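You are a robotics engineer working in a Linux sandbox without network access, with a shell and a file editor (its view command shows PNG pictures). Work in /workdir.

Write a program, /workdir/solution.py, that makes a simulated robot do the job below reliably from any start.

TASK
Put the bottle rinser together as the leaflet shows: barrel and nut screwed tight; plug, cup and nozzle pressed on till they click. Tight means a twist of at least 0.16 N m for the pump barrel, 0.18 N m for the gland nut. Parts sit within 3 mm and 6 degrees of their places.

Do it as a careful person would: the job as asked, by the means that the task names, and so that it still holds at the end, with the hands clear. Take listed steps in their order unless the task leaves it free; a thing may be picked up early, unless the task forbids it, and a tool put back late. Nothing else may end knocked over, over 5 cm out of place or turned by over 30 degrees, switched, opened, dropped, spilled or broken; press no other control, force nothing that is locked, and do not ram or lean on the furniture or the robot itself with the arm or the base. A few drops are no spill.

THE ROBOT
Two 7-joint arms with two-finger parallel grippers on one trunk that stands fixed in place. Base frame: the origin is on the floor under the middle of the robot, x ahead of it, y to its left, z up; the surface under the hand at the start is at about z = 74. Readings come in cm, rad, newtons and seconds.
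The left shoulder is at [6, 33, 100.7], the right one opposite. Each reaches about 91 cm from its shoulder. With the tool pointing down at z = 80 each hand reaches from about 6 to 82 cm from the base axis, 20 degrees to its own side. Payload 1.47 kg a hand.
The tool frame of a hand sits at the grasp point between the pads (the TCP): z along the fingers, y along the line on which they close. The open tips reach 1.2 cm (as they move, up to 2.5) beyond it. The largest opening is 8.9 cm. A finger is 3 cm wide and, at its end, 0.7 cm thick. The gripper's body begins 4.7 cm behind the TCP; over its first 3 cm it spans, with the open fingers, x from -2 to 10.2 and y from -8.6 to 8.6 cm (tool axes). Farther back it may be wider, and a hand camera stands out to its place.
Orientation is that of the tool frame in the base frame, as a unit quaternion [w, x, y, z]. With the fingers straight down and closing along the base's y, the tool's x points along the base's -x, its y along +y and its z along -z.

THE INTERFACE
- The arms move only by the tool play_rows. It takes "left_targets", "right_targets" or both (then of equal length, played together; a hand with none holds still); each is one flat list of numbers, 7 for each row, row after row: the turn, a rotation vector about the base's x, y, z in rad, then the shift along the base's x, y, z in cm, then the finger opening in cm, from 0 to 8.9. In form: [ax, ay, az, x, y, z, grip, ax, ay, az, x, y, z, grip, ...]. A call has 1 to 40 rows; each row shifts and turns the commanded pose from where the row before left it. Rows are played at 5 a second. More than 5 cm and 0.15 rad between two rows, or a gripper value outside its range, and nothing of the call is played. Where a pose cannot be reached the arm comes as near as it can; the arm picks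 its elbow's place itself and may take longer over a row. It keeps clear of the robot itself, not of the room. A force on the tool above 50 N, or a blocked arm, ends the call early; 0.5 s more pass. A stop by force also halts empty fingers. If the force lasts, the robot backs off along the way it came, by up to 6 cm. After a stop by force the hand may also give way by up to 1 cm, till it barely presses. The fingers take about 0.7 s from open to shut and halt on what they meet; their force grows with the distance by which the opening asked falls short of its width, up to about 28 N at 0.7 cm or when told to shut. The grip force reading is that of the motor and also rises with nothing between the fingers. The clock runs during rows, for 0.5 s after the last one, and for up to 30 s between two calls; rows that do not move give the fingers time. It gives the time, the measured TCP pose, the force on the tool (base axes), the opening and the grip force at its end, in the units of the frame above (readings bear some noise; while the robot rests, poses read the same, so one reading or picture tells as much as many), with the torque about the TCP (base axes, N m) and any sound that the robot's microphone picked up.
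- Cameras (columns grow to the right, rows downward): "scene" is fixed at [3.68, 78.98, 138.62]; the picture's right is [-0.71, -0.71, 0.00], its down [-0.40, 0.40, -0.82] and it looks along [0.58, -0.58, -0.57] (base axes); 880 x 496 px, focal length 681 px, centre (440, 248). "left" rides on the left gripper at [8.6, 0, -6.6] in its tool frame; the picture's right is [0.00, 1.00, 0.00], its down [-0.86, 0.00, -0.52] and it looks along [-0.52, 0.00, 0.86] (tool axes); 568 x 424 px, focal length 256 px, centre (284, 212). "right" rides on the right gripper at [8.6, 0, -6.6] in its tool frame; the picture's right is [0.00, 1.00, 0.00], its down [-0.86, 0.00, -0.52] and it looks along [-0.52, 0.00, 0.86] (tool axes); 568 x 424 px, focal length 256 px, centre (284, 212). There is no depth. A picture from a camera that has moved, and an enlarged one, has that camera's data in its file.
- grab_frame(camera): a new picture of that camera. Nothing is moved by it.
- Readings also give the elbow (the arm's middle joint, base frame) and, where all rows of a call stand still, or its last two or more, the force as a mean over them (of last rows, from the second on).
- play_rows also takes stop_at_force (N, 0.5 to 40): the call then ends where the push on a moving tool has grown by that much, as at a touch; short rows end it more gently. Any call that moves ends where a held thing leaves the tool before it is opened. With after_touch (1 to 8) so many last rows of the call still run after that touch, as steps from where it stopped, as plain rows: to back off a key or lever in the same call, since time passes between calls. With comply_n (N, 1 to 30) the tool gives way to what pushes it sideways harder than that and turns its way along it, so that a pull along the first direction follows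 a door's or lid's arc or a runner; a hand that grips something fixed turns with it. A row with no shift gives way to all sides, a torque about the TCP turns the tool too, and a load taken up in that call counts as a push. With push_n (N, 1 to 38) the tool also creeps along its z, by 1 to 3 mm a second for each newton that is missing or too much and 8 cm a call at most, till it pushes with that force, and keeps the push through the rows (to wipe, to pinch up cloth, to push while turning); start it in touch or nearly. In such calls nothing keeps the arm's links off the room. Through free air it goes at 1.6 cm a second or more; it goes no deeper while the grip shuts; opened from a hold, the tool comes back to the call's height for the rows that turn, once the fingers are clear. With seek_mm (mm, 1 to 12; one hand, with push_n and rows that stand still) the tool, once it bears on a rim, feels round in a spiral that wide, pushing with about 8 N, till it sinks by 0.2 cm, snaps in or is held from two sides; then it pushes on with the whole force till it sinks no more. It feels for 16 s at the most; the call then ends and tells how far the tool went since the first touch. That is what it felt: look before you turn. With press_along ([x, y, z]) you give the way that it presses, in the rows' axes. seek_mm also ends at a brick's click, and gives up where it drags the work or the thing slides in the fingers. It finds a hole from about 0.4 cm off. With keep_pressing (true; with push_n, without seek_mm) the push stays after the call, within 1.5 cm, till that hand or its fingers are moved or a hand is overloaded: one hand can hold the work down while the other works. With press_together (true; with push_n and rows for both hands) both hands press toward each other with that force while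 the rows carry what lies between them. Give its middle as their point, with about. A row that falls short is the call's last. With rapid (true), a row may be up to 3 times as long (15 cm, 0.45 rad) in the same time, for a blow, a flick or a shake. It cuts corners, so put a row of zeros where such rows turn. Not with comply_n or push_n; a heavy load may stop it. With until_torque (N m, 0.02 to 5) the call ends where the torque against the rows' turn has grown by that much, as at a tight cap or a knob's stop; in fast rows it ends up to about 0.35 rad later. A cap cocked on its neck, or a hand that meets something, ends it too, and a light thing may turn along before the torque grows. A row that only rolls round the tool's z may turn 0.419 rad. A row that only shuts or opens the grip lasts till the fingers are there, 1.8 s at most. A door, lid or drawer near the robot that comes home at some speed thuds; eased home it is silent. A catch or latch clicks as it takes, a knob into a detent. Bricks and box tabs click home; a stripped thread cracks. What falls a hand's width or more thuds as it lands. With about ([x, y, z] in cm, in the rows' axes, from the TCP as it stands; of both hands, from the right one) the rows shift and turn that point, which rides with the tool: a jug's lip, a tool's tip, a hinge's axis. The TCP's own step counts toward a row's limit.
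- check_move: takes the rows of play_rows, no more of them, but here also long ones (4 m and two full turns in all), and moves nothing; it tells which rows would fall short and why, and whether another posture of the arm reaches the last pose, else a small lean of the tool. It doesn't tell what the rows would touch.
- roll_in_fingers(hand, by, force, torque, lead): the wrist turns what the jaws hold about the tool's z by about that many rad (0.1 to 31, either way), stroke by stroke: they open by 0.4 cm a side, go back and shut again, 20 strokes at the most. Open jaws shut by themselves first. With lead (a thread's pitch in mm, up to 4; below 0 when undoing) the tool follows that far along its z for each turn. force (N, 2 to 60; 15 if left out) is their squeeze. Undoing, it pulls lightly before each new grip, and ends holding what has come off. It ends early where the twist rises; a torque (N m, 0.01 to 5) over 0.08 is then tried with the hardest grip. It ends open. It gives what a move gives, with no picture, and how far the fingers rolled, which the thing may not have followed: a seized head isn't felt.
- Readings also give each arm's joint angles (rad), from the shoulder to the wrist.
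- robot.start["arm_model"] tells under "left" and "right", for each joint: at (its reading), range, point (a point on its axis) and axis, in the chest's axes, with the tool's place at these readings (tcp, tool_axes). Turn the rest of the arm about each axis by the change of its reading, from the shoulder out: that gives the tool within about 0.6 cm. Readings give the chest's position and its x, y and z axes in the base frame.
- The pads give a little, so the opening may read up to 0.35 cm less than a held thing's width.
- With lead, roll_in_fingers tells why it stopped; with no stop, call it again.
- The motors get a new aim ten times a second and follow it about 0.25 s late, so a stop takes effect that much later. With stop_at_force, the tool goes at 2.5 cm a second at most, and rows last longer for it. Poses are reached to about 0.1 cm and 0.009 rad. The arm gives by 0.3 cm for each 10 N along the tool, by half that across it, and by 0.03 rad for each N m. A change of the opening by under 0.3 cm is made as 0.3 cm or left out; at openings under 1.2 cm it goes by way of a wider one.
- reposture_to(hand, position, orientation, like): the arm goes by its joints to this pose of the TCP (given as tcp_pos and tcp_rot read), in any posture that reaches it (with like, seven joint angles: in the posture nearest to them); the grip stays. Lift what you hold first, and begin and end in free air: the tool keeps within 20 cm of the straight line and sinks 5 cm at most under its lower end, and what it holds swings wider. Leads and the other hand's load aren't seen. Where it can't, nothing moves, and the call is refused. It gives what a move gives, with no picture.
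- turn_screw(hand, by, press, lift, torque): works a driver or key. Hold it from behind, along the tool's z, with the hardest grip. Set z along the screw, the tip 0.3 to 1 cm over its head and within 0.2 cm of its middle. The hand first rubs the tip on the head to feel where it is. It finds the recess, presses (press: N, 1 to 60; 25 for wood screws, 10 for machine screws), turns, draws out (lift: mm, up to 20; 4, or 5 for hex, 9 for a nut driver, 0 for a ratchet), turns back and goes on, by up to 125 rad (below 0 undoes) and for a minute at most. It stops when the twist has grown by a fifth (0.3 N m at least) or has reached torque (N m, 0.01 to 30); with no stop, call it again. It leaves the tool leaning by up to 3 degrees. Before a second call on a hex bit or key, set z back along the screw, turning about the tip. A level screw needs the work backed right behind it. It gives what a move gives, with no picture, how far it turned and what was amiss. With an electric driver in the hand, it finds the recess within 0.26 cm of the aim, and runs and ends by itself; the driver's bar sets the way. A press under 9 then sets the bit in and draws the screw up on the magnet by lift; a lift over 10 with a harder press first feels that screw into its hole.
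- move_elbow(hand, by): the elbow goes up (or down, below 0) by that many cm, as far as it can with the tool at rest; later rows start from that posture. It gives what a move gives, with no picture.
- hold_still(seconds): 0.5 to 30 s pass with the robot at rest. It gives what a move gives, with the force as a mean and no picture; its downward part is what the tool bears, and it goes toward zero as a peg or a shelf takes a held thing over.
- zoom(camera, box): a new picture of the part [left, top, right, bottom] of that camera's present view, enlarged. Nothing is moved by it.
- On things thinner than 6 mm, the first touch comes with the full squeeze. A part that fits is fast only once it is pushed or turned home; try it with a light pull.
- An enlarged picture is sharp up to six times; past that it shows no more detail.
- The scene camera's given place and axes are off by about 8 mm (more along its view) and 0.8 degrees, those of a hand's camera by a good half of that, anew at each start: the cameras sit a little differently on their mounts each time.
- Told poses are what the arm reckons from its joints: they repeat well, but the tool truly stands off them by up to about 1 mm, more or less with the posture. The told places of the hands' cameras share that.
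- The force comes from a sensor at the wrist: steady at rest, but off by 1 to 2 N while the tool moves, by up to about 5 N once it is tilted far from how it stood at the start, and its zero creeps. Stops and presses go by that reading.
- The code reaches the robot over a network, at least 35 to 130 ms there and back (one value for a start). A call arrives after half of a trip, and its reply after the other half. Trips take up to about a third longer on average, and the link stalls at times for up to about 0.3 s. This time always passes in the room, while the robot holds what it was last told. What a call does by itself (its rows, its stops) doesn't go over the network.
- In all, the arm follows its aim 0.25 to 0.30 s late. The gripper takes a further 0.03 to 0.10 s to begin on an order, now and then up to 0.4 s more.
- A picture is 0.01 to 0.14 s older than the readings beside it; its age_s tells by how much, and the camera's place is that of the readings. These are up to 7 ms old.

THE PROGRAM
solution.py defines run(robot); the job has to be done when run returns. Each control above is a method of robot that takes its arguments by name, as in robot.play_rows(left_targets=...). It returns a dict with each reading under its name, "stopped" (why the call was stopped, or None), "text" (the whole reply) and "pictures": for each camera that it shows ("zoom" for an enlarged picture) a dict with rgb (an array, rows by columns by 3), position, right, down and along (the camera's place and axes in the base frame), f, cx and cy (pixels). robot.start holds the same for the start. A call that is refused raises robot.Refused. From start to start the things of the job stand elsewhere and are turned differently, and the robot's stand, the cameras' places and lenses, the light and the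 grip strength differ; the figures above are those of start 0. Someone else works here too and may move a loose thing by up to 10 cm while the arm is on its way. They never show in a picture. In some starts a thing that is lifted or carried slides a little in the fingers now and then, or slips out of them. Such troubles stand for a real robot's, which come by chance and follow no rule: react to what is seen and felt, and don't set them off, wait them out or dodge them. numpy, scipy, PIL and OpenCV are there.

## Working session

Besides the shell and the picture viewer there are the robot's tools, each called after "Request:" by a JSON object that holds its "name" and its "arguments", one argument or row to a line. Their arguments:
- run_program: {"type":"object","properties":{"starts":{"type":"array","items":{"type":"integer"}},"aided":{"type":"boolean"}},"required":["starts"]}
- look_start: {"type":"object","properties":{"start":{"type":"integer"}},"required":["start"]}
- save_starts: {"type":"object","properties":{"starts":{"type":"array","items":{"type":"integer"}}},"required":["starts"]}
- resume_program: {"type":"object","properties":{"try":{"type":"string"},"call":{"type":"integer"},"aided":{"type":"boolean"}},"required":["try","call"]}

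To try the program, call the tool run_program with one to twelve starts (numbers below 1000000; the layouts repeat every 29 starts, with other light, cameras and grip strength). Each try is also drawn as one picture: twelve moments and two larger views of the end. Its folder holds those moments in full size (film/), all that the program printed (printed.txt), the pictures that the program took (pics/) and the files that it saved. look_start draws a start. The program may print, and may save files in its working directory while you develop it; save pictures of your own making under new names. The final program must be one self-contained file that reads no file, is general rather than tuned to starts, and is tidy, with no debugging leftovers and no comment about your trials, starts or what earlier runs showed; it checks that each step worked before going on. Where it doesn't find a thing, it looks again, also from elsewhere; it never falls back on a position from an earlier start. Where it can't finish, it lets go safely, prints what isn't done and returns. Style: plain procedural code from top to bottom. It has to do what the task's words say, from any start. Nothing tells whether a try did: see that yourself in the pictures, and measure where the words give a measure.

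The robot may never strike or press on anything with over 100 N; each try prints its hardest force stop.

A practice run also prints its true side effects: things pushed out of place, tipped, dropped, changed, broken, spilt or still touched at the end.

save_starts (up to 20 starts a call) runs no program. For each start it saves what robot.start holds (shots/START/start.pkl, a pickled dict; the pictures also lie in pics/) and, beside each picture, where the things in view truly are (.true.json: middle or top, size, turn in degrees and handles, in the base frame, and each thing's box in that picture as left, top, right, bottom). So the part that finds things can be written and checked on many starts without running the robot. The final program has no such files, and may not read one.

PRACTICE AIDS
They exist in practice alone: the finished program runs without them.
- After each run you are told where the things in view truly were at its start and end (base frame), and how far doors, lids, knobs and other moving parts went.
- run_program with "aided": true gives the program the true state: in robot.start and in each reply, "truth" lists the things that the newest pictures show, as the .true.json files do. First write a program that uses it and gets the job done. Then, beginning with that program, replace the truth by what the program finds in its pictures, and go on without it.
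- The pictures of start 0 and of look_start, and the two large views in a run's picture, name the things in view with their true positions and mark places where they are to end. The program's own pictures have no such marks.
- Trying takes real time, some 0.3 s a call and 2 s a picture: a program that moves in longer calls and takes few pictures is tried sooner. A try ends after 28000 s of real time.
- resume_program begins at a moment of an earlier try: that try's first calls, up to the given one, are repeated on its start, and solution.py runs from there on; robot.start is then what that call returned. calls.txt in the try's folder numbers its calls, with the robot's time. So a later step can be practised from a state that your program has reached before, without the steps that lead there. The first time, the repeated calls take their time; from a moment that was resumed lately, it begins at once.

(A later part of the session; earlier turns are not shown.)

```bash
cd /workdir && cat src/d_find.py
```

```text
# ---------------------------------------------------------------- finding the boards and the leaflet

def polygons_of(view, clouds):
    """A mask of the picture that covers each of these convex clouds of points."""
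    mask = np.zeros(view.rgb.shape[:2], np.uint8)
    for cloud in clouds:
        pixels = np.clip(project(view, cloud), -2e4, 2e4).astype(np.int32)
        cv2.fillConvexPoly(mask, cv2.convexHull(pixels), 1)
    return mask


def corners_of(box):
    return np.stack(np.meshgrid(*np.transpose(box)), axis=-1).reshape(-1, 3)


def finger_mask(view):
    boxes = finger_boxes(view.opening) + [[-0.12], [0.12]]
    boxes[..., 2] = np.maximum(boxes[..., 2], -5.5)
    return polygons_of(view, [carry(view.tool, corners_of(box)) for box in boxes])


def plan_view(views, level):
    """The mean of the views' pictures, laid on a level plane; rows run along x, columns along y."""
    points = np.stack(np.meshgrid(np.arange(20, 105, 0.25), np.arange(-60, 80, 0.25), [level],
                                  indexing="ij"), axis=-1)[:, :, 0]
    total = np.full(points.shape[:2] + (4,), 1e-6)
    for view in views:
        free = np.pad(1.0 - finger_mask(view)[1:-1, 1:-1], 1)
        colours = log_colours(view, 1.4)
        colours -= np.median(colours[free > 0], axis=0)
        layer = sample(np.dstack([colours * free[..., None], free]), project(view, points))
        total += layer * (unit(view.camera[:3, 3] - points)[..., 2:] ** 4)
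    return (total[..., :3] / total[..., 3:]).astype(np.float32)


def find_rectangle(plan, size, level, sides, taken=()):
    """Where a rectangle's rim is highest in the plan, against what lies outside these sides."""
    x, y = np.mgrid[-100:101, -100:101] * 0.25
    best = (-np.inf,)
    for yaw in np.radians(np.arange(-24, 25, 1.5)):
        along, across = x * np.cos(yaw) + y * np.sin(yaw), y * np.cos(yaw) - x * np.sin(yaw)
        beyond = np.array([-along, along, -across, across]) - np.repeat(size, 2)[:, None, None] / 2
        outside, wanted = beyond.max(axis=0), np.isin(beyond.argmax(axis=0), sides)
        pattern = -np.sign(outside) * np.clip(1.3 - np.abs(outside), 0, 0.5) * wanted
        score = cv2.filter2D(plan, -1, (pattern - pattern.sum() * abs(pattern) / abs(pattern).sum()))
        for pose in taken:
            spot = np.round((pose[1::-1, 3] - [-60, 20]) / 0.25).astype(int)
            cv2.circle(score, spot.tolist(), 80, -1e9, -1)
        row, column = np.unravel_index(score.argmax(), score.shape)
        if score[row, column] > best[0]:
            best = score[row, column], frame([20 + row / 4, column / 4 - 60, level], turn(UP * yaw))
    return best[1]


def find_furniture(views):
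    plan = plan_view(views, TABLE + 1)
    wooden = np.abs(plan[..., 0] + plan[..., 2] - 2 * plan[..., 1]) < 0.25
    brown = np.clip(plan[..., 0] - plan[..., 1], -0.1, 0.15) * 3 - np.clip(plan[..., 1], -0.8, 0.3)
    brown = np.where(wooden, brown, 0.3).astype(np.float32)
    rig.boards = {}
    for name, size in BOARDS.items():
        pose = find_rectangle(brown, size, TABLE + 1, (0, 1, 2, 3), rig.boards.values())
        fits = [fit(name, pose @ frame([0, aside, 0]), views, (0.3, 0.12), ON_TABLE)
                for aside in (-0.6, 0, 0.6)]
        rig.boards[name] = max(fits, key=lambda f: sum(agreement(name, f, view) for view in views))
    plan = plan_view(views, TABLE)
    pale = np.clip(plan[..., 2] - plan[..., 0], 0, 0.2) * (np.arange(len(plan)) > 220)[:, None]
    pose = find_rectangle(pale.astype(np.float32), (6, 42), TABLE, (0, 2, 3)) @ frame([-3, 0, 0])
    rig.leaflet = fit("leaflet", pose, views, (0.5, 0.25, 0.12), ON_TABLE)
    rig.ground = np.full(MAP_SHAPE, TABLE, np.float32)
    for name, pose in rig.boards.items():
        paint(rig.ground, carry(pose, rim_of(name)), TABLE + 1)
        for x, y, radius, height, hole in PEGS[name]:
            paint(rig.ground, carry(pose, [x, y, 0] + radius * CIRCLE), TABLE + 1 + height)
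            if hole:
                paint(rig.ground, carry(pose, [x, y, 0] + hole * CIRCLE), TABLE + 1)
    for share in np.linspace(0, 1, 120):
        x, y, z = share * LEAFLET[0] + (1 - share) * LEAFLET[1]
        paint(rig.ground, carry(rig.leaflet, [(x, y, 0), (x, -y, 0), (20, -y, 0), (20, y, 0)]), TABLE + z)


# ---------------------------------------------------------------- height maps

MAP_CORNER, MAP_SHAPE, MAP_CELL = np.array([0, -90]), (1200, 1900), 0.1
CIRCLE = np.array([heading(angle) for angle in np.linspace(0, 2 * np.pi, 32, endpoint=False)])


def cells_of(points):
    cells = np.round((points[..., :2] - MAP_CORNER) / MAP_CELL).astype(np.int32)
    cells = np.clip(cells, 0, np.array(MAP_SHAPE) - 1)
    return cells[..., 0], cells[..., 1]


def paint(heights, corners, height):
    cv2.fillConvexPoly(heights, np.stack(cells_of(corners)[::-1], axis=1), float(height))


def floor_under(points):
    """The height of what a thing would lie on at these places."""
    floor = rig.ground[cells_of(points)]
    if "bowl" in rig.fitted:
        inside = np.linalg.norm(points[..., :2] - rig.bowl[:2, 3], axis=-1) < 8
        floor = np.where(inside, TABLE + (6.4 if "grid" in rig.fitted else 0.8), floor)
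    return floor


def rest_error(name, pose):
    """How far the part floats over what it could lie on, is sunk into it, or overhangs it."""
    points = carry(pose, surface_of(name, 0.08 * size_of(name)))
    gaps = points[:, 2] - floor_under(points + 0.2 * CIRCLE[::8, None])
    bearing = points[gaps.min(axis=0) < max(gaps.min(), 0) + 0.2] - middle_of(name, pose)
    overhang = (bearing @ CIRCLE.T).min(axis=0).max() - 0.15 * size_of(name)
    return max(gaps.min(), -gaps.max(axis=0).min(), overhang, 0)


# ---------------------------------------------------------------- finding the parts

def scale_of(view):
    """About how many pixels a cm takes on the table."""
    ray = view.camera[:3, :3] @ np.r_[(view.rgb.shape[1::-1] - 2 * view.centre) / 2 / view.f, 1]
    return view.f * -ray[2] / (view.camera[2, 3] - TABLE - 2)


def colour_masks(view, colour):
    """Masks of what looks like this colour, from a lenient one to a strict one."""
    picture = log_colours(view, scale_of(view) / 40)
    red, blue = picture[..., 0] - picture[..., 1], picture[..., 2] - picture[..., 1]
    if colour == "red":
        return [(red > 0.3) & (red + blue > level) for level in (0.25, 0.5)]
    if colour == "orange":
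        return [(red > level) & (red + blue < 0.35) & (2 * red + blue > 0) for level in (0.48, 0.56)]
    if colour == "yellow":
        return [(blue < level) & (red > 0) & (red < 0.55) for level in (-0.65, -0.9)]
    if colour == "green":
        return [(red < level) & (blue < 0) for level in (0.0, -0.15)]
    if colour == "blue":
        return [(blue > level) & (blue > red + level) for level in (-0.12, -0.03, 0.08)]
    if colour == "black":
        return [(picture.max(axis=2) < np.log(level)) & (abs(red + blue) < 0.25) & (blue < 0.1)
                for level in (80, 64, 50, 40, 31)]
    if colour == "white":
        pale = blue - red
        plain = (abs(red + blue) < 0.2) & (pale < 0)
        return [plain & (pale > level) for level in np.median(pale) + np.arange(-0.03, 0.3, 0.04)]
    speckles = speckle_in(view), speckle_in(view, cv2.MORPH_BLACKHAT)
    return [speckle > level for speckle in speckles for level in (0.07, 0.12, 0.2, 0.33)]


def disc(radius):
    return cv2.getStructuringElement(cv2.MORPH_ELLIPSE, (2 * int(radius) + 3,) * 2)


def speckle_in(view, kind=cv2.MORPH_TOPHAT):
    """How much the picture glitters round each pixel, as bright steel does."""
    scale = scale_of(view)
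    grey = log_colours(view, scale / 45, 10)[..., 1]
    glints = cv2.morphologyEx(grey, kind, disc(0.12 * scale))
    return cv2.morphologyEx(glints, cv2.MORPH_CLOSE, disc(0.2 * scale))


def outlines_in(view, colour, covered):
    """Each patch of the colour as the planes through the eye that touch it from all sides.

    A plane is (normal, offset, weight); it weighs little where something cuts the patch off.
    """
    cut = cv2.dilate(np.pad(covered[1:-1, 1:-1], 1, constant_values=1), np.ones((7, 7)))
    sides = np.array([heading(a)[:2] for a in np.arange(24) * np.pi / 12])
    speck = disc((0.1 if colour == "steel" else 0.04) * scale_of(view))
    outlines = []
    for mask in colour_masks(view, colour):
        mask = cv2.morphologyEx((mask & (covered == 0)).astype(np.uint8), cv2.MORPH_OPEN, speck)
        for contour in cv2.findContours(mask, cv2.RETR_LIST, cv2.CHAIN_APPROX_SIMPLE)[0]:
            if cv2.contourArea(contour, True) < -(0.4 * scale_of(view)) ** 2:
                touch = contour[(contour[:, 0] @ sides.T).argmax(axis=0), 0]
                offsets = ((touch - view.centre) * sides).sum(axis=1) + 0.5
                normals = unit(np.c_[sides, -offsets / view.f]) @ view.camera[:3, :3].T
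                weights = np.where(cut[touch[:, 1], touch[:, 0]], 1e-3, 1.0)
                outlines.append(np.c_[normals, normals @ view.camera[:3, 3], weights])
    return outlines


def extent_of(name, axes, normals):
    """How far a part with each of these axes reaches from its middle along each normal."""
    section = SECTIONS[name] if name != "grid" else np.r_[SECTIONS[name], SECTIONS["hub"]]
    radii, heights = cv2.convexHull(section.astype(np.float32))[:, 0].T
    cosines = (axes @ normals.T)[..., None]
    return (cosines * (heights - height_of(name) / 2)
            + np.sqrt(np.maximum(1 - cosines ** 2, 0)) * radii).max(axis=2)


def axes_to_try(name, count):
    """Axes spread evenly over all the ways that the part may lie; the first is upright."""
    lowest = {"bowl": 1, "grid": 0.9, "seal": 0, "strainer": 0, "spring": 0}.get(name, -1)
    rises = np.linspace(1, lowest, int(count * (1 - lowest) / 2) + 1)
    angles, flat = 2.39996 * np.arange(len(rises)), np.sqrt(1 - rises ** 2)
    return np.c_[flat * np.cos(angles), flat * np.sin(angles), rises]


def fit_outline(name, planes, axes, floor=TABLE + 0.6, firmness=0.02):
    """For each axis, where the part's middle lies within the planes, and how well it fits."""
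    planes = np.r_[planes, [[0, 0, -1, -floor, firmness]]]
    normals, weights = planes[:, :3], planes[:, 4]
    wanted = planes[:, 3] - extent_of(name, axes, normals)
    tolerance = 0.07 + 0.025 * size_of(name)
    trust = np.ones_like(wanted)
    for width in (8, 4, 2, 1.5):
        weighted = (trust * weights)[:, None] * normals.T
        middles = np.linalg.solve(weighted @ normals, weighted @ wanted[..., None])[..., 0]
        misses = (middles @ normals.T - wanted) / tolerance
        trust = 1 / (1 + (misses / width) ** 2) ** 2
        trust[:, -1] = 1
    quality = (1 / (1 + misses[:, :-1] ** 2)) @ weights[:-1] / (0.3 + 0.7 * weights[:-1]).sum()
    return middles, quality / (1 + (misses[:, -1] * tolerance / 2.5) ** 4)


def pose_from(name, middle, axis):
    return frame(middle - axis * height_of(name) / 2, tipped(axis))


def covered_in(view, name):
    """Where the fingers, or things that could be taken for the part, are in the picture."""
    clouds = [carry(rig.leaflet, LEAFLET)] if COLOURS[name] in ("white", "steel") else []
    if name == "ball":
        clouds += [(carry(pose, surface_of(other, 0.5)) + 0.25 * CIRCLE[::8, None]).reshape(-1, 3)
                   for other, pose in things("ball")
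                   if other != "bowl" and unit(pose[:3, 3] - view.camera[:3, 3]) @ view.camera[:3, 2] > 0.4]
    return finger_mask(view) | polygons_of(view, clouds)


def on_table(point):
    """Whether a part could be there; the leaflet shows pictures of all of them."""
    ahead, aside, _ = carry(inverse(rig.leaflet), point)
    return 20 < point[0] < 95 and abs(point[1]) < 75 and (ahead < -0.6 or abs(aside) > 24)


def sightings_of(name, views):
    """Patches in the shape of the part as (quality, middle, view's index, planes), best first."""
    found, axes = [], axes_to_try(name, 150)
    for index, view in enumerate(views):
        for planes in outlines_in(view, COLOURS[name], covered_in(view, name)):
            if fit_outline(name, planes, axes[::12])[1].max() > 0.1:
                middles, quality = fit_outline(name, planes, axes)
                found.append((quality.max(), middles[quality.argmax()], index, planes))
    found = [s for s in found if s[0] > 0.25 and on_table(s[1])]
    return sorted(found, key=lambda s: -s[0])


def in_sight(view, point, share=0.48):
    pixel = project(view, point) / view.rgb.shape[1::-1]
    return (abs(pixel - 0.5) < share).all() and not behind_fingers(view, point[None], 0.2)[0]


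def ball_places(views):
    """Small pale and glittering spots as (score, pose), best first."""
    points = np.stack(np.meshgrid(np.arange(24, 88, 0.15), np.arange(-55, 65, 0.15), [0],
                                  indexing="ij"), axis=-1)[:, :, 0]
    floor = cv2.morphologyEx(floor_under(points), cv2.MORPH_OPEN, disc(8))
    points[..., 2] = floor + 0.95
    total, count = np.zeros((2,) + floor.shape)
    for view in views:
        picture = log_colours(view, 1)
        free = np.pad(1 - covered_in(view, "ball")[1:-1, 1:-1], 1).astype(np.float32)
        pale = np.clip(picture[..., 2] - picture[..., 0], -0.8, 0)
        pale, glitter, free = np.moveaxis(sample(np.dstack([pale, speckle_in(view), free]),
                                                 project(view, points)), 2, 0)
        paler = cv2.GaussianBlur((pale - np.median(pale[free > 0])) * free, (0, 0), 10)
        on_cloth = cv2.dilate(paler, np.ones((41, 41))) > 0.15
        pale, glitter = (cv2.morphologyEx(cv2.GaussianBlur(layer, (0, 0), 1.6), cv2.MORPH_TOPHAT, disc(6))
                         for layer in (pale, glitter))
        free = cv2.erode(free, disc(1))
        total += np.tanh(3.2 * np.sqrt(pale * glitter)) * free * np.where(on_cloth, 0.5, 1)
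        count += free
    score, found = total / np.maximum(count, 1.5), []
    for _ in range(5):
        best = np.unravel_index(score.argmax(), score.shape)
        found.append((score[best], frame([*points[best][:2], floor[best]])))
        cv2.circle(score, (int(best[1]), int(best[0])), 12, 0, -1)
    return found


def best_pose(name, planes, views, presence):
    """The pose that best explains the planes and the views' edges, as (score, pose)."""
    axes, options = axes_to_try(name, 3000), []
    middles, quality = fit_outline(name, planes, axes)
    left = quality * (quality > 0.6 * quality.max())
    while left.max() > 0 and len(options) < 4:
        best = left.argmax()
        left *= axes @ axes[best] < 0.9
        options.append((quality[best], pose_from(name, middles[best], axes[best]), FREE))
    for floor in np.unique(floor_under(middles[quality.argmax()] + CIRCLE))[:3]:
        for chosen in (axes[:1], -axes[:1], np.r_[CIRCLE, CIRCLE @ turn(UP * np.pi / 32)]):
            middles, quality = fit_outline(name, planes, chosen, floor, 1e4)
            best = quality.argmax()
            if quality[best] > 0.4 * options[0][0] and chosen[best, 2] > axes[-1, 2] - 0.01:
                options.append((quality[best], pose_from(name, middles[best], chosen[best]), SETTLED))
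    if name == "barrel":
        # Its wall takes on the colour of the table, so that only its top may be in the outline.
        quality, pose, _ = options[0]
        top = max(pose[:3, 3], carry(pose, UP * height_of(name)), key=lambda end: end[2])
        for foot in top + np.r_[[0 * UP], 0.8 * CIRCLE[::6]]:
            pose = frame([*foot[:2], np.median(floor_under(foot + 2.6 * CIRCLE))])
            options.append((quality, fit(name, pose, views, (0.6,), ON_TABLE), SETTLED))
    results = []
    for quality, pose, slack in options:
        score = quality * presence
        if name != "spring":
            pose = fit(name, pose, views, (0.25, 0.12, 0.06), slack)
            score = 0.3 * score + 0.7 * np.mean([agreement(name, pose, view) for view in views])
        score *= 0.3 + 0.7 * np.mean([in_sight(view, middle_of(name, pose), 0.5) for view in views])
        score *= 1 - 0.4 * min(rest_error(name, pose), 0.7) - 0.08 * (pose[2, 2] < -0.7)
        score *= 1.05 if slack == SETTLED else 0.8 if name == "spring" and tilt_of(pose) < 0.2 else 1
        results.append((score, pose))
    return max(results, key=lambda result: result[0])


def locate(name, views):
    """The part's most likely poses in these views as (score, pose), best first."""
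    if name == "ball":
        return ball_places(views)
    sightings, used, results = sightings_of(name, views), set(), []

    def showing(seed):
        """The sightings whose patches cover the middle of this one, which comes first."""
        return [seed] + [k for k, (*_, planes) in enumerate(sightings)
                         if (planes[:, :3] @ sightings[seed][1] - planes[:, 3]).max() < 0.4]

    for seed in range(len(sightings)):
        if seed in used or len(results) == 4:
            continue
        alike = [k for k in showing(seed) if sightings[k][2] == sightings[seed][2]]
        near = max(map(showing, alike[:6]), key=lambda some: len({sightings[k][2] for k in some}))
        used.update(alike + near)
        spot, group = sightings[near[0]][1], dict(sightings[k][2:] for k in reversed(near))
        seeing = [view for index, view in enumerate(views) if index in group or in_sight(view, spot)]
        presence = len(group) / max(len(seeing), 2)
        results.append(best_pose(name, np.concatenate(list(group.values())), seeing, presence))
    return sorted(results, key=lambda result: -result[0])
```

```bash
cd /workdir && cat dev/lib.py && cat dev/trace.py && ls; ls -d tries/044* 2>/dev/null | head -20; cat lg.sh
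```

```text
import sys,glob,json,pickle
for f in sorted(x[9:] for x in glob.glob('/workdir/src/*.py'))+['dev/tools.py']: exec(compile(open('/workdir/'+f).read(),f,'exec'))
NAMES={'rinser bowl':'bowl','strainer ring':'strainer','seal ring':'seal','valve ball':'ball','spring':'spring','plunger':'plunger','guide bush':'bush','drip grid':'grid','drain plug':'plug','pump barrel':'barrel','gland nut':'nut','bottle cup':'cup','spray nozzle':'nozzle'}
STARTS=(0,1,2,3,5,6,7,8,9,10,11,12,13,15)
def dataset(s,calibrated=True):
    d=pickle.load(open(f'/workdir/data/sv/{s}.pkl','rb'))
    D=SimpleNamespace(s=s,wide=[SimpleNamespace(**v) for v in d['views']],close={n:[SimpleNamespace(**v) for v in vs] for n,vs in d['close'].items()},truth={NAMES.get(k,k):t for k,t in d['truth'].items()},mount=d['mount'],start=d['start'],pictures=d['pictures'])
    if calibrated:
        D.mount=pickle.load(open(f'/workdir/data/sv/m{s}.pkl','rb'))
        for v in D.wide+sum(D.close.values(),[]): v.camera=v.tool@D.mount[v.hand]
    D.upright={n:frame([*t['centre'][:2],t['foot_top_z'][0]]) for n,t in D.truth.items() if n in SECTIONS and t['tilt']==0}
    return D
import gzip
rig.mishaps=0
def restore(run,step):
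    vars(rig).update(pickle.load(gzip.open(f'/workdir/runs/{run}/ck_{step}.pkl')))
def views_in(path): return [SimpleNamespace(**v) for v in pickle.load(open(path,'rb'))]
import re,os,functools
from PIL import Image
@functools.cache
def zoom_files(run):
    calls=[int(l.split()[0]) for l in open(f'/workdir/runs/{run}/calls.txt') if l.split()[-1]=='zoom']
    return dict(zip(calls,sorted((f[:-4] for f in glob.glob(f'/workdir/runs/{run}/pics/*_zoom.png')),key=lambda f:int(f.split('/')[-1][:-5]))))
def pic_at(run,n):
    p=zoom_files(run)[n]; d=json.load(open(p+'.json')); d['rgb']=np.array(Image.open(p+'.png').convert('RGB')); return d
@functools.cache
def mounts_of(run):
    off={}; mount=None
    for f in glob.glob(f'/workdir/runs/{run}/ck_*.pkl'):
        d=pickle.load(gzip.open(f)); step=f.split('ck_')[1][:-4]; h=d['working']
        n=int(re.findall(r'#(\d+)\] == \w+ '+step,open(f'/workdir/runs/{run}/log.txt').read())[-1])
        if step!='bowl': mount=d['mount']
        if n in zoom_files(run) and h:
            c=camera_pose(pic_at(run,n)); off[h]=inverse(frame(d['reading'][h+'_tcp_pos'],c[:3,:3]@CAMERA_AXES.T))@c
    return off,mount
def view_at(run,n,hand,opening=8.9):
    off,mount=mounts_of(run); p=pic_at(run,n); tool=camera_pose(p)@inverse(off[hand])
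    return SimpleNamespace(hand=hand,rgb=p['rgb'],f=p['f'],blurred={},tool=tool,centre=np.array([p['cx'],p['cy']])-0.5,camera=tool@mount[hand],opening=opening)
def zooms_before(run,n,k=2):
    return [m for m in range(n-12,n+1) if m in zoom_files(run)][-k:]
def P(T): return f'{T[:3,3].round(2)} t{np.degrees(tilt_of(T)):.1f}'

# ======================== development tracer
import traceback as _tb
cv2.setNumThreads(1)
_N={'rinser bowl':'bowl','strainer ring':'strainer','seal ring':'seal','valve ball':'ball','guide bush':'bush','drip grid':'grid','drain plug':'plug','pump barrel':'barrel','gland nut':'nut','bottle cup':'cup','spray nozzle':'nozzle'}
TR={}; _SH=[]; _LAST=[]; _AG=[]
def _f(x,n=2): return '['+' '.join(f'{v:.{n}f}' for v in np.ravel(x))+']'
def _P(T): return 'None' if T is None else f'{_f(T[:3,3])} t{np.degrees(tilt_of(T)):.1f}'
def _err(n,T): return f' err{_f(middle_of(n,T)-TR[n]["centre"])} tt{TR[n]["tilt"]}' if n in TR and T is not None else ''
def shot(v,items,label):
    im=overlay(v,items); im=cv2.resize(im,(378,282),interpolation=cv2.INTER_AREA); cv2.putText(im,f'{rig.ncall} {label}',(4,16),0,0.5,(255,255,0),1,cv2.LINE_AA)
    _os.makedirs('dbg',exist_ok=True); _Im.fromarray(im).save(f'dbg/{rig.ncall:04d}_{len(_SH)%10}_{label.replace(" ","_")}.jpg',quality=85); _SH.append(0)
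def _wrap(name):
    def deco(w):
        f=globals()[name]; globals()[name]=lambda *a,**k:w(f,*a,**k)
    return deco
@_wrap('call')
def _(f,control,**a):
    rig.ncall=getattr(rig,'ncall',0)+1; r=f(control,**a)
    if isinstance(r.get('truth'),list):
        for t in r['truth']: TR[_N.get(t['name'],t['name'])]=t
    h=a.get('hand') or ('left' if 'left_targets' in a else 'right' if 'right_targets' in a else None)
    ex=[l for l in r['text'].split('\n') if l.startswith(('heard','stopped')) or 'short' in l]
    if h and (ex or control=='reposture_to'): log('      ',control,h,{k:v for k,v in a.items() if k in('push_n','stop_at_force','until_torque')},_f(r[h+'_tcp_pos']),' | '.join(ex).replace('; the commanded pose is now the measured one','').replace('the force on the tool changed by as much as was asked','touch')[:200])
    return r
@_wrap('zoom_on')
def _(f,*a): v=f(*a); _LAST.append(v); del _LAST[:-6]; return v
@_wrap('agreement')
def _(f,*a): s=f(*a); _AG.append((s,a)); del _AG[:-60]; return s
@_wrap('travel')
def _(f,hand,goal,*a):
    f(hand,goal,*a); j=posture_for(hand,goal); d=joints_of(hand)-j; e=difference(tool_pose(hand),goal)
    if abs(d[[4,6]]).max()>0.7 or np.linalg.norm(e[3:])>0.4 or np.linalg.norm(e[:3])>0.03: log('      posture',hand,_f(joints_of(hand),1),'planned',_f(j,1),'off',_f(e))
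@_wrap('calibrate')
def _(f,hand,bowl,count):
    m=rig.mount[hand]
    try: b=f(hand,bowl,count)
    finally: log('  calib',hand,_f(difference(rig.mount[hand],m)*np.repeat([57.3,1],3)),'agree',_f([s for s,_ in _AG[-count:]]))
    log('    bowl',_P(b)+_err('bowl',b)); return b
@_wrap('find_parts')
def _(f,views):
    t=_tm.process_time(); f(views); log(f'  parts {_tm.process_time()-t:.0f}s',' '.join(f'{n}{_f(middle_of(n,p)[:2],0)}'+(f'!{np.linalg.norm(middle_of(n,p)-TR[n]["centre"]):.1f}' if n in TR and np.linalg.norm(middle_of(n,p)-TR[n]["centre"])>1 else '') for n,p in rig.loose.items()),'missing',[n for n in COLOURS if n not in rig.loose and n not in rig.fitted])
    _pk.dump([{**vars(v),'blurred':{}} for v in views],open(f'survey{rig.surveys}.pkl','wb')) if rig.surveys>1 else None
_LOC=[]
@_wrap('locate')
def _(f,n,vs): r=f(n,vs); _LOC[:]=[r,vs]; return r
@_wrap('look_closely')
def _(f,n,g):
    vs=f(n,g); p=rig.loose[n] if vs else None
    log('  look',n,_P(p)+_err(n,p),'scores',_f([s for s,_ in _LOC[0][:3]]))
    for v in _LOC[1]: shot(v,[(n,p)] if vs else [],'look '+n)
    if not vs: _pk.dump([{**vars(v),'blurred':{}} for v in _LOC[1]],open(f'miss{rig.ncall}.pkl','wb'))
    return vs
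@_wrap('take')
def _(f,n,hand,held,tool,views):
    log('  take',n,hand,f'pitch {pitch_of(held):.2f} lean {np.degrees(np.arccos(-tool[2,2].clip(-1,1))):.0f} roll {np.degrees(tool[2,1]):.0f} clear {clearance(tool,openings_for(n)[0],obstacles(n)):.2f}',_f(held[:3,3])); f(n,hand,held,tool,views)
@_wrap('lift_out')
def _(f,n,p): log('  lift out',n,_P(p)); f(n,p)
@_wrap('is_held')
def _(f,hand):
    n,h0=rig.held[hand]; _AG.clear()
    try: return f(hand)
    finally:
        h=rig.held[hand][1]
        if _AG: s,a=max(_AG,key=lambda x:x[0]); shot(a[2],[(n,a[1])],'held '+n)
        log('    held',n,'gap',opening_of(hand),rig.reading[hand+'_finger_force'],'moved',_f(middle_of(n,h)-middle_of(n,h0)),f'{np.degrees(pitch_of(h)-pitch_of(h0)):.1f}deg agree',_f([s for s,_ in _AG]))
@_wrap('put_down')
def _(f,hand,place): n=rig.held[hand][0]; f(hand,place); log('  put down',n,_P(rig.loose[n]),f'low {lowest_of(n,rig.loose[n]):.2f}')
@_wrap('hover')
def _(f,hand,n):
    b=rig.bowl; _AG.clear(); f(hand,n); log('    hover',n,'bowl moved',_f((rig.bowl-b)[:2,3]),f'{_AG[-1][0]:.2f}' if _AG else '')
@_wrap('see_guide')
def _(f,hand,n):
    _AG.clear(); m=f(hand,n); rig._mid=m
    if _AG: s,a=max(_AG,key=lambda x:x[0]); shot(a[2],[(a[0],a[1],a[3])],'guide '+n); log('    guide',n,_f((m-over_seat(n,0))[:2]),_f([s for s,_ in _AG]))
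    return m
@_wrap('enter')
def _(f,h,n,aside): r=f(h,n,aside); log('  enter',n,aside,r,_P(shifted(held_pose(h),-rig._mid)),'F',_f(rig.reading[h+'_mean force'],1)); return r
@_wrap('shift_seal')
def _(f,p): log('  shift seal',_P(p)); f(p); log('  shifted seal',_P(rig.loose['seal']))
@_wrap('note_fall')
def _(f,h): n=rig.held[h][0]; p=held_pose(h); f(h); log('  fell',n,_P(p),'fitted' if n in rig.fitted else 'loose')
@_wrap('align')
def _(f,hand,goal,point,*a):
    c=rig.ncall; f(hand,goal,point,*a); e=np.linalg.norm((carry(tool_pose(hand),point)-carry(goal,point))[:2])
    if rig.ncall-c>10 or e>0.06: log('      align',(rig.ncall-c)//2,f'{e:.3f}')
@_wrap('inspect')
def _(f,n,g):
    p=f(n,g); ag=_AG[-2*len(g):]; k=int(np.argmax([ag[2*i][0]+ag[2*i+1][0] for i in range(len(g))]))
    for s,a in ag[2*k:2*k+2]: shot(a[2],[(n,a[1],a[3])],'check '+n)
    log('  inspect',n,_P(p and None if False else (None if p is None else shifted(p,-(rig.drain if n=='plug' else 0*UP)))),_f([s for s,_ in ag[2*k:2*k+2]]),'true',_f(np.array(TR[n]['centre'])-TR['bowl']['centre']+[0,0,3-height_of(n)/2],1) if n in TR and 'bowl' in TR else ''); return p
@_wrap('see_screwed')
def _(f,hand,n):
    try: f(hand,n)
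    finally:
        s,a=max(_AG[-3:],key=lambda x:x[0]); log('    screwed',n,_f(rig.fitted.get(n,0)),f't{np.degrees(tilt_of(a[1])):.1f} {s:.2f}',_f(rig.bowl[:2,3])); shot(a[2],[(a[0],a[1],a[3])],'screw '+n)
_TW=[]; _TZ=[]
@_wrap('twist_on')
def _(f,*a): t=f(*a); _TW.append(t); _TZ.append(tool_pose(a[0])[2,3]); return t
@_wrap('tighten')
def _(f,*a): _TW.clear(); _TZ.clear(); t=f(*a); log('  tighten',f'{t:.2f}',_f(np.array(_TW)-_TW[0]),'z',_f(np.array(_TZ)-_TZ[0],1)); return t
@_wrap('press')
def _(f,h,n): z=tool_pose(h)[2,3]; r=f(h,n); log('  press',r,f'{tool_pose(h)[2,3]-z:.2f}'); return r
@_wrap('shows_in_bore')
def _(f,v,n): r=f(v,n); shot(v,[],'bore '+n); _pk.dump(({**vars(v),'blurred':{}},rig.bowl),open(f'bore_{n}_{rig.ncall}.pkl','wb')); log('  bore',n,r); return r
@_wrap('find_drain')
def _(f,views): f(views); log('  drain',_f(rig.drain),f'{np.linalg.norm(rig.drain):.2f}',_f([s for s,_ in _AG[-2:]]))
def print(*a): log('!!',*a); __builtins__['print'](*a) if isinstance(__builtins__,dict) else __builtins__.print(*a)
_SKIP=('robot','reading','ncall')
@_wrap('persist')
def _(f,step,*a):
    log('==',step.__name__,*a,f'cpu {_tm.process_time():.0f}')
    if a and step is not park: _pk.dump({k:(v.astype(np.float16) if k=='ground' and False else v) for k,v in vars(rig).items() if k not in('robot',) and k!='reading'}|{'reading':{k:v for k,v in rig.reading.items() if k!='pictures'}},__import__('gzip').open(f'ck_{a[0]}.pkl','wb',1))
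    return f(step,*a)
_run=run
def run(robot):
    try:
        if globals().get('RESUME'):
            d,n=RESUME; vars(rig).update(_pk.load(__import__('gzip').open(f'/workdir/runs/{d}/ck_{n}.pkl'))); rig.robot=robot
            steps=list(STEPS)[[s for s,_ in STEPS].index(n):]
            for s,fn in steps:
                if not persist(fn,s) or s==globals().get('UNTIL'): break
        else: _run(robot)
    except Exception: log('CRASH',_tb.format_exc()); raise
    log('END',f'cpu {_tm.process_time():.0f}')
@_wrap('has_caught')
def _(f,h,n): _AG.clear(); r=f(h,n); log('  caught',n,r,_f([s for s,_ in _AG]),_f([a[1][2,3] for _,a in _AG])); return r
__pycache__
data
dev
lg.sh
mk.sh
pics
runs
shots
sl.sh
solution.py
src
start0
tmp
#!/bin/sh
for d in /workdir/runs/$1; do echo "#### $d"; sed 's/   */  /g' $d/log.txt | grep -E "${2:-.}" | cut -c1-${3:-220}; done
```

```bash
cd /workdir && cat src/h_job.py
```

```text
# ---------------------------------------------------------------- fitting a part

# What guides each part in, then heights of the part's foot over the table: just above the guide,
# how far it is lowered, below which it has entered, and where it ends up.
SEATS = {"strainer": ("bowl", 1.65, 0.6, 1.02, 0.8), "plug": ("drain", 2.0, 0.9, 1.88, 0.85),
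         "seal": ("bowl", 3.6, 3.2, 3.5, 1.35), "barrel": ("bowl", 3.55, 2.5, 3.05, 1.87),
         "ball": ("barrel", 10.0, 9.2, 9.75, 2.9), "spring": ("barrel", 9.7, 6.5, 8.8, 3.15),
         "plunger": ("barrel", 9.7, 7.6, 9.2, 7.68), "bush": ("plunger", 17.5, 8.8, 16.4, 8.76),
         "nut": ("bush", 10.3, 9.45, 9.65, 8.51), "grid": ("nut", 10.0, 5.2, 5.8, 5.45),
         "cup": ("plunger", 17.5, 12.2, 16.4, 12.45), "nozzle": ("plunger", 17.5, 16.2, 17.33, 16.15)}
SCREWED, LEAD, THREAD = ("barrel", "nut"), 0.3, 0.85
ASIDES = [0.075 * np.sqrt(k) * heading(np.pi + 2.4 * (k - 1))[:2] for k in range(11)]


def fitted_pose(name):
    return shifted(rig.bowl, rig.drain + 0.8 * UP if name == "drain" else rig.fitted[name])


def over_seat(name, height):
    return rig.bowl[:3, 3] + (rig.drain if name == "plug" else 0) + height * UP


def stack_top():
    return max([3.2] + [shift[2] + height_of(name) for name, shift in rig.fitted.items() if name != "bowl"])


def align(hand, goal, point, within=0.03):
    """Brings a point of the tool exactly over its place; a hop each time frees the joints."""
    aim = goal
    for count in range(10):
        go(hand, [shifted(aim, 0.4 * UP), aim][count == 0:], 1.0)
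        rest(hand)
        off = (carry(tool_pose(hand), point) - carry(goal, point)) * [1, 1, 0]
        if np.linalg.norm(off) < within + 0.003 * count:
            break
        aim = shifted(rig.aim[hand], (aim - rig.aim[hand])[:3, 3] - 0.4 * off)


def fitting_pose(hand, name):
    """A good pose of the tool with the held part over its seat."""
    held, options, joints = rig.held[hand][1], [], joints_of(hand)
    yaws = [(0, yaw) for yaw in YAWS]
    if name == "plug":
        azimuth = np.arctan2(rig.drain[1], rig.drain[0])
        yaws = [(3 * abs(off) + 0.4 * flip, azimuth + off + flip * np.pi)
                for off in (0, -0.12, 0.12, -0.24, 0.24) for flip in (0, 1)]
    for price, yaw in yaws:
        tool = upright_over(held, over_seat(name, SEATS[name][1]), pointing_down((0, 0, 0), yaw))
        options.append((price + effort(hand, tool), tool))

    def turning(tool):
        posture = posture_for(hand, tool)
        return None if posture is None else 0.05 * abs(posture[6] - joints[6])

    for tool, in cheapest_first(options, turning):
        return tool
    raise Trouble(f"the {hand} hand can't reach the seat of the {name}")


def see_guide(hand, name):
    """The middle of what guides the held part into its seat."""
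    guide = SEATS[name][0]
    pose, others = fitted_pose(guide), things(guide) + [(name, held_pose(hand))]
    if guide == "bowl":
        return pose[:3, 3]
    view = zoom_on(hand, pose[:3, 3] + UP * (height_of(guide) - 0.3), 1.2 + min(radius_of(guide), 2))
    ahead = unit((pose - view.camera)[:3, 3] * [1, 1, 0])
    fits = [fit(guide, shifted(pose, off * ahead), [view], reaches, (0.2, 0.2) + (1e-4,) * 4, others=others)
            for off, reaches in ((0, (0.2, 0.1, 0.05, 0.03)), *((k / 10, (0.05, 0.03)) for k in range(-2, 3)))]
    scores = [agreement(guide, seen, view, others) for seen in fits]
    return np.array([*(fits[np.argmax(scores)] if max(scores) > 0.3 else pose)[:2, 3], TABLE])


def hover(hand, name):
    """Holds the part over the rinser and looks at both."""
    tool = fitting_pose(hand, name)
    for _ in range(3):
        before = rig.bowl
        travel(hand, upright_over(rig.held[hand][1], over_seat(name, stack_top() + 5), tool))
        rest(hand)
        see_held(hand)
        if name != "grid":
            see_bowl(hand)
        if np.linalg.norm(rig.bowl - before) < 1.5:
            break


def has_caught(hand, name):
    """Whether a part that seems to stand too high is on its thread, so that the bowl rises with it."""
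    down = rig.aim[hand]
    go(hand, [shifted(down, UP)], 0.4)
    rest(hand)
    view, others = close_up(hand, "bowl", rig.bowl, 0), things("bowl") + [(name, held_pose(hand))]
    poses = [fit("bowl", shifted(rig.bowl, lift * UP), [view], (0.3, 0.15, 0.07), UPRIGHT, others=others)
             for lift in (0, 1)]
    caught = max(poses, key=lambda pose: agreement("bowl", pose, view, others))[2, 3] > TABLE + 0.5
    if caught:
        lower(hand, down, 0.2)
    return caught


def enter(hand, name, aside):
    """Lowers the held part into its seat, this far aside in the tool's axes; tells if it went in."""
    _, entry, bottom, entered, _ = SEATS[name]
    hover(hand, name)
    held = rig.held[hand][1]
    goal = upright_over(held, see_guide(hand, name) + entry * UP, rig.aim[hand])
    goal = shifted(goal, unit(goal[:3, :2].T * [1, 1, 0]).T @ aside)
    go(hand, [shifted(goal, UP * (rig.aim[hand] - goal)[2, 3])])
    if not move(hand, goal, 0.5, stop_at_force=4)["stopped"]:
        align(hand, goal, held[:3, 3])
        move(hand, shifted(rig.aim[hand], UP * (bottom - entry)), 0.25 if entry - bottom < 3 else 0.4,
             stop_at_force=3)
    rest(hand)
    return held_pose(hand)[2, 3] < TABLE + entered or name in SCREWED and has_caught(hand, name)


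def put_on(name, pressed=False):
    """Fetches the part and gets it into its seat; gives the hand, which still holds it."""
    hand, presses = fetch(name), 0
    for aside in ASIDES[:3 if name == "cup" else None]:
        if enter(hand, name, aside):
            presses += 1
            if not pressed or press(hand, name) or name == "cup" or presses > 2:
                return hand
    raise Trouble(f"the {name} won't go in")


def count_as_fitted(name):
    height = SEATS[name][4] + (THREAD if name in SCREWED else 0)
    rig.fitted[name] = over_seat(name, height) - rig.bowl[:3, 3]


def leave(hand):
    """Lets go of a part that is in its seat."""
    name = rig.held[hand][0]
    count_as_fitted(name)
    release(hand, 2.7 if name == "plug" else openings_for(name)[0], 2)


def unfit(name, why):
    """Counts the part as loose again, so that it is looked for and fitted anew."""
    rig.loose[name] = fitted_pose(name)
    del rig.fitted[name]
    raise Trouble(why)


def inspect(name, guesses):
    """Looks at a fitted part from two sides; gives its pose against the bowl, if it is there."""
    hand, tools = two_looks(name, shifted(rig.bowl, guesses[0][:3, 3]), 14 + 1.4 * size_of(name))
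    views, of_bowl = [], []
    for tool in tools:
        look_from(hand, tool)
        of_bowl.append(see_bowl(hand))
        views.append(close_up(hand, name, shifted(rig.bowl, guesses[0][:3, 3]), 1.5))
    bowl = fit("bowl", rig.bowl, of_bowl, (0.1, 0.05), UPRIGHT, others=things("bowl"))
    rig.bowl, others = frame([*bowl[:2, 3], TABLE]), things(name)
    reaches, slack = (0.25, 0.12, 0.06, 0.04), (0.3, 0.3, 0.4, 0.1, 0.1, 1e-4)
    poses = [fit(name, bowl @ guess, views, reaches, slack, others=others) for guess in guesses]
    upright = fit(name, bowl @ guesses[0], views, reaches[:3], slack[:3] + (1e-4,) * 3, others=others)
    poses += [fit(name, start, views, reaches[2:], slack, others=others) for start in (upright, bowl @ guesses[0])]
    scores = [np.mean([agreement(name, pose, view, others) for view in views]) for pose in poses]
    return inverse(bowl) @ poses[np.argmax(scores)] if max(scores) > 0.3 else None


def seat_guesses(name, *heights):
    return [frame(over_seat(name, height) - rig.bowl[:3, 3]) for height in (SEATS[name][4], *heights)]


def is_seated(name, pose):
    """Whether a pose against the bowl is the part's seat; if so, it is noted."""
    if pose is None:
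        return False
    off = pose[:3, 3] - seat_guesses(name)[0][:3, 3]
    leeway = 0.45 if name in rig.clicked else 0.24
    if np.linalg.norm(off[:2]) > leeway or abs(off[2]) > 0.22 or tilt_of(pose) > 0.075:
        return False
    rig.fitted[name] = pose[:3, 3]
    return True


def lay_in(name):
    """A part that only has to be laid or slid in."""
    if name not in rig.fitted:
        leave(put_on(name))
    if not is_seated(name, inspect(name, seat_guesses(name, SEATS[name][4] + 0.55))):
        unfit(name, f"the {name} doesn't sit right")


def point_fingers(opening, tips, yaws):
    """Brings the working hand's finger tips just over a place; gives the hand and its pose there."""
    hand = rig.working or "right"
    for yaw in yaws:
        tool = pointing_down(tips + UP * tip_reach(opening), yaw)
        if posture_for(hand, tool) is not None:
            travel(hand, shifted(tool, UP * 1.5), opening)
            align(hand, rig.aim[hand], [0, 0, 2.5], 0.06)
            return hand, tool
    raise Trouble(f"the {hand} hand can't reach into the bowl")


def lay_in_seal(name):
    """The seal is dropped over the boss; if it hangs askew, its high side is brushed down.

    Once it is all round the boss, the barrel takes it down the rest of the way.
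    """
    if name not in rig.fitted:
        leave(put_on(name))
    askew = [frame(height * UP - 0.11 * way, tipped(rise * UP - 0.55 * way))
             for way in CIRCLE[::3] for height, rise in ((2.69, 0.81), (2.3, 1.4))]
    for count in range(4):
        pose = inspect(name, seat_guesses(name) + askew)
        if pose is None or np.linalg.norm(pose[:2, 3]) > 0.8:
            break
        if is_seated(name, pose) or count == 3 or points_of(name, pose)[:, 2].max() < 3.3:
            return
        high = -unit(pose[:3, 2] * [1, 1, 0])
        azimuth = np.arctan2(high[1], high[0])
        hand, tool = point_fingers(0, over_seat(name, 3.33) - 2 * high, (azimuth, azimuth + np.pi))
        move(hand, tool, 0.5, stop_at_force=3)
        move(hand, shifted(tool, 1.8 * high), 0.3, stop_at_force=3)
    unfit(name, "the seal is not round the boss")


def look_down_barrel():
    hand = rig.working or "right"
    away = rig.bowl[:3, 3] - shoulder_of(hand)
    tool = pointing_down((0, 0, 0), np.arctan2(away[1], away[0]) + np.pi / 2 * SIDE[hand])
    look_from(hand, shifted(tool, fitted_pose("barrel")[:3, 3] + 21 * UP - (tool @ rig.mount[hand])[:3, 3]))
    return zoom_on(hand, over_seat("barrel", 8), 1.8)


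def drop_in(name):
    """The ball and the spring vanish in the barrel, so they are looked for down its bore."""
    if name not in rig.fitted:
        leave(put_on(name))
    view = look_down_barrel()
    if not shows_in_bore(view, name):
        unfit(name, f"the {name} is not in the barrel")


def shows_in_bore(view, name):
    """The ball shows as a grey disc on the red boss, the spring as a bright ring high up."""
    picture, signs = log_colours(view, 1.5), []

    def colours(radii, height):
        points = fitted_pose("barrel")[:3, 3] + off + np.array(radii)[:, None, None] * CIRCLE
        points[..., 2] = TABLE + height
        return sample(picture, project(view, points))

    for off in np.r_[[0 * UP], 0.1 * CIRCLE[::4], 0.2 * CIRCLE[::2]]:
        if name == "ball":
            redness = [np.median(colours(radii, 3.4) @ [1, -1, 0]) for radii in ((0.3, 0.5), (0.8, 0.9))]
            signs.append((redness[1] - redness[0]) / 0.25)
        else:
            light = colours(np.arange(0.85, 1.2, 0.015), 7.55)[..., 1]
            darkest = np.maximum(np.minimum.accumulate(light), np.minimum.accumulate(light[::-1])[::-1])
            signs.append(np.median((light - darkest).max(axis=0)) / 0.6)
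    return max(signs) > 1


# ---------------------------------------------------------------- pressing and screwing

def downward(hand):
    """The way to press; it leans a little, as the arm gives under the load."""
    return (-UP - 0.2 * unit((rig.bowl[:3, 3] - shoulder_of(hand)) * [1, 1, 0])).tolist()


def press(hand, name):
    """Pushes down harder and harder and then eases off; tells whether the part clicked."""
    idle, clicks = rest(hand)[2], rig.clicks
    for force in (12, 17, 22, 27):
        if rig.clicks == clicks:
            play(hand, still_rows(hand, 5), push_n=force, press_along=downward(hand))
    if rig.clicks > clicks:
        rig.clicked.add(name)
    for _ in range(12):
        load = rest(hand)[2] - idle
        if load < 2.5:
            break
        move(hand, shifted(rig.aim[hand], UP * max(0.03 * load, 0.3)))
    return name in rig.clicked


def press_on(name):
    """A part that has to click; if it didn't in the grip, the finger tips press on its top."""
    if name not in rig.fitted:
        leave(put_on(name, pressed=True))
    for _ in range(3):
        pose = inspect(name, seat_guesses(name, SEATS[name][4] + 0.65))
        if name in rig.clicked and is_seated(name, pose):
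            return
        if pose is None or tilt_of(pose) > 0.2 or np.linalg.norm((pose - seat_guesses(name)[0])[:2, 3]) > 0.35:
            break
        rig.fitted[name] = pose[:3, 3]
        azimuth = np.arctan2(rig.drain[1], rig.drain[0])
        hand, tool = point_fingers(4.4 if name == "cup" else 0,
                                   carry(rig.bowl @ pose, height_of(name) * UP), (azimuth, azimuth + np.pi))
        move(hand, shifted(tool, -0.4 * UP), 0.3, stop_at_force=3)
        if not press(hand, name) and is_seated(name, pose):
            rig.clicked.add(name)
    if name in rig.clicked:
        raise Trouble(f"the {name} clicked but isn't seen in its seat")
    unfit(name, f"the {name} did not click in")


def orbit(hand, name, angle, lead=0.0):
    """Rows that take the tool round a fitted part's axis, sinking by the lead at each turn."""
    count, axis = int(abs(angle) / 0.135) + 1, fitted_pose(name)
    return rows_through(hand, [axis @ frame(UP * lead * a / (2 * np.pi), turn(UP * a)) @ inverse(axis)
                               @ rig.aim[hand] for a in angle * np.arange(1, count + 1) / count], 3)


def twist_on(hand, name):
    force = rest(hand)
    lever = (tool_pose(hand) - fitted_pose(name))[:3, 3] / 100
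    return rig.reading[hand + "_torque"][2] + np.cross(lever, force)[2]


def tighten(hand, name):
    """Twists the part home while pressing down, so that the table holds the bowl.

    Gives the twist that was reached.
    """
    twists = [twist_on(hand, name)]
    set_grip(hand, 0)
    play(hand, still_rows(hand, 3), push_n=11, press_along=downward(hand))
    for push in [11] * 5 + [13] * 3 + [15] * 2:
        angle = 0.13 if twists[-1] - twists[0] < 0.08 else 0.04
        play(hand, orbit(hand, name, -angle) + still_rows(hand, 1), push_n=push, press_along=downward(hand))
        twists.append(twist_on(hand, name))
        if twists[-1] - twists[0] > 0.27:
            break
    set_grip(hand, openings_for(name)[0])
    return max(twists) - max(twists[0], twist_on(hand, name))


def turning_pose(hand, name):
    """The tool's pose at the start of a stroke; round the nut it leans, to miss the plunger."""
    held = hold_of(name, -0.32, 0.75, -0.9, 0.45) if name == "nut" else fitting_holds(name)[0][1]
    away = fitted_pose(name)[:3, 3] - shoulder_of(hand)
    return fitted_pose(name) @ frame(axes=turn(UP * (np.arctan2(away[1], away[0]) - np.pi + 2))) @ inverse(held)


def see_screwed(hand, name):
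    """Measures how high a part stands on its thread."""
    see_bowl(hand)
    pose, others = fitted_pose(name), things(name)
    view = close_up(hand, name, pose)
    poses = [fit(name, shifted(pose, UP * off), [view], (0.2, 0.1, 0.05), (0.1, 0.1, 0.4, 0.02, 0.02, 1e-4),
                 others=others) for off in (0, 0.4, -0.4)]
    scores = [agreement(name, pose, view, others) for pose in poses]
    if max(scores) < 0.3 or tilt_of(poses[np.argmax(scores)]) > 0.1:
        if rig.fitted[name][2] > SEATS[name][4] + 0.65:
            unfit(name, f"the {name} is not on its thread")
        raise Trouble(f"the {name} isn't seen on its thread")
    rig.fitted[name] = middle_of(name, poses[np.argmax(scores)]) - UP * height_of(name) / 2 - rig.bowl[:3, 3]


def screw_on(name):
    """Runs the part down its thread stroke by stroke, and tightens it."""
    wide, seat = openings_for(name)[0], SEATS[name][4]
    if name not in rig.fitted:
        hand = put_on(name)
        if name == "barrel":
            rig.fitted[name] = (held_pose(hand) - rig.bowl)[:3, 3]
            play(hand, orbit(hand, name, -1.0, LEAD), until_torque=0.08)
        leave(hand)
    hand, stalls = rig.working or "right", 0
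    tool = turning_pose(hand, name)
    travel(hand, shifted(tool, UP * (stack_top() + 1 - rig.fitted[name][2])), wide)
    rest(hand)
    see_screwed(hand, name)
    for _ in range(16):
        tool = turning_pose(hand, name)
        if move(hand, tool, 0.5, stop_at_force=5)["stopped"]:
            raise Trouble(f"the fingers met something on their way round the {name}")
        align(hand, tool, carry(inverse(tool), middle_of(name, fitted_pose(name))), 0.05)
        if rig.fitted[name][2] < seat + (0.06, 0.22, 0.3, 0.4)[min(stalls, 3)]:
            twist = tighten(hand, name)
            if twist > 0.22:
                return see_screwed(hand, name)
            stalls *= twist > 0.1
        else:
            set_grip(hand, 0)
            stalls = stalls + 1 if play(hand, orbit(hand, name, -4, LEAD), until_torque=0.08)["stopped"] else 0
            set_grip(hand, wide)
        turned = turn_vector(tool[:3, :3] @ rig.aim[hand][:3, :3].T)[2]
        play(hand, orbit(hand, name, (turned + 1) % (2 * np.pi) - 1))
        rest(hand)
        see_screwed(hand, name)
    raise Trouble(f"the {name} won't tighten")


# ---------------------------------------------------------------- the job

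def begin(robot):
    start = robot.start
    rig.robot, rig.reading = robot, dict(start)
    rig.chest = frame(start["chest position"], np.array(start["chest axes"]).T)
    rig.arms = {hand: {key: np.array(value, float) for key, value in start["arm_model"][hand].items()}
                for hand in HANDS}
    rig.mount, rig.focal, rig.picture_size, rig.aim, rig.aim_weight = {}, {}, {}, {}, {}
    for hand in HANDS:
        picture = start["pictures"][hand]
        camera = camera_pose(picture)
        rig.mount[hand] = inverse(frame(start[hand + "_tcp_pos"], camera[:3, :3] @ CAMERA_AXES.T)) @ camera
        rig.focal[hand], rig.picture_size[hand] = picture["f"], np.array(picture["rgb"].shape[1::-1])
        reset_aim(hand)
    rig.grip, rig.held, rig.working = dict.fromkeys(HANDS, OPEN), dict.fromkeys(HANDS), None
    rig.loose, rig.fitted, rig.clicked, rig.clicks, rig.surveys = {}, {}, set(), 0, 0
    rig.ground = np.full(MAP_SHAPE, TABLE, np.float32)
    rig.chance = np.random.default_rng(0)


def get_ready():
    """Looks over the table, calibrates both hand cameras on the bowl and finds everything."""
    for hand in HANDS:
        reposture(hand, parking_pose(hand), posture_for(hand, parking_pose(hand)))
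    views = survey()
    find_furniture(views)
    rig.loose["bowl"] = find_bowl(views)
    for hand in ("right", "left"):
        rig.loose["bowl"] = calibrate(hand, rig.loose["bowl"], 4)
        remount(hand, rig.mount[hand], views)
    find_furniture(views)
    find_parts(views)


def find_drain(views):
    places = [shifted(rig.bowl, 5.39 * heading(angle) + 0.8 * UP) for angle in np.arange(0, 6.28, 0.09)]
    others = [("bowl", rig.bowl)]
    scores = [sum(agreement("drain", fit("drain", place, [view], (0.15,), SETTLED), view, others)
                  for view in views[:2]) for place in places]
    drain = fit("drain", places[np.argmax(scores)], views, (0.2, 0.1, 0.05), SETTLED, others=others)
    if max(agreement("drain", drain, view, others) for view in views) < 0.35:
        raise Trouble("the drain is not seen in the bowl")
    rig.drain = (drain - rig.bowl)[:3, 3] * [1, 1, 0]


def set_up_bowl(name):
    """Brings the bowl to a free place where both hands can work all round it."""
    if name not in rig.fitted:
        hand = fetch(name)
        spots = np.array([(x, y, TABLE) for x in (35, 36, 37, 38) for y in range(-8, 11)])
        room = room_round(spots, name) - 0.1 * np.abs(spots - [37, 1, TABLE]).sum(axis=1)
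        put_down(hand, upright_over(rig.held[hand][1], spots[room.argmax()], rig.aim[hand]))
        rig.bowl, rig.fitted[name] = frame([*rig.loose.pop(name)[:2, 3], TABLE]), np.zeros(3)
    for hand in (rig.working, *(other for other in HANDS if other != rig.working)):
        rig.bowl = frame([*calibrate(hand, rig.bowl, 6)[:2, 3], TABLE])
    hand, tools = two_looks(name, rig.bowl, 24)
    views = []
    for tool in tools:
        look_from(hand, tool)
        views.append(see_bowl(hand))
    find_drain(views)


STEPS = (("bowl", set_up_bowl), ("strainer", lay_in), ("plug", press_on), ("seal", lay_in_seal),
         ("barrel", screw_on), ("ball", drop_in), ("spring", drop_in), ("plunger", lay_in),
         ("bush", lay_in), ("nut", screw_on), ("grid", lay_in), ("cup", press_on), ("nozzle", press_on))


def note_fall(hand):
    """Notes where a part that has left the fingers is to be looked for: in its seat, or below them."""
    name, pose = rig.held[hand][0], held_pose(hand)
    rig.held[hand] = None
    if name != "bowl" and np.linalg.norm((pose[:3, 3] - over_seat(name, 0))[:2]) < 2.5:
        count_as_fitted(name)
    else:
        rig.loose[name] = shifted(pose, UP * (floor_under(pose[:3, 3]) - lowest_of(name, pose)))


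def free_hands():
    """After a mishap: puts down what is still held, lets go and lifts the hand clear."""
    hand = rig.working
    if hand is None:
        return
    rest(hand, 1)
    reset_aim(hand)
    if rig.held[hand] and opening_of(hand) > rig.grip[hand] + 0.2:
        name, held = rig.held[hand]
        now = np.arctan2(rig.aim[hand][2, 0], -rig.aim[hand][2, 2])
        for place in chain(*(places_for(name, hand, held, lean) for lean in (pitch_of(held), now))):
            try:
                put_down(hand, place)
            except (Trouble, rig.robot.Refused):
                reset_aim(hand)
            break
    if rig.held[hand]:
        note_fall(hand)
    if rig.grip[hand] < opening_of(hand) - 0.15:
        set_grip(hand, opening_of(hand) + 1)
    for _ in range(2):
        move(hand, shifted(rig.aim[hand], UP * max(TABLE + 12 - rig.aim[hand][2, 3], 0)), 2)


def persist(step, *arguments):
    """Tries a step again after each mishap; tells whether it was done in the end."""
    for mishaps in range(10):
        rig.mishaps = mishaps
        try:
            step(*arguments)
            return True
        except (Trouble, rig.robot.Refused) as trouble:
            print(trouble)
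            free_hands()
            if isinstance(trouble, Lost):
                break
    return False


def run(robot):
    begin(robot)
    left = list(STEPS)
    if persist(get_ready):
        while left and persist(left[0][1], left[0][0]):
            del left[0]
    if rig.working:
        persist(park, rig.working)
    print("Not fitted: " + ", ".join(name for name, _ in left) if left else "The rinser is together.")
```

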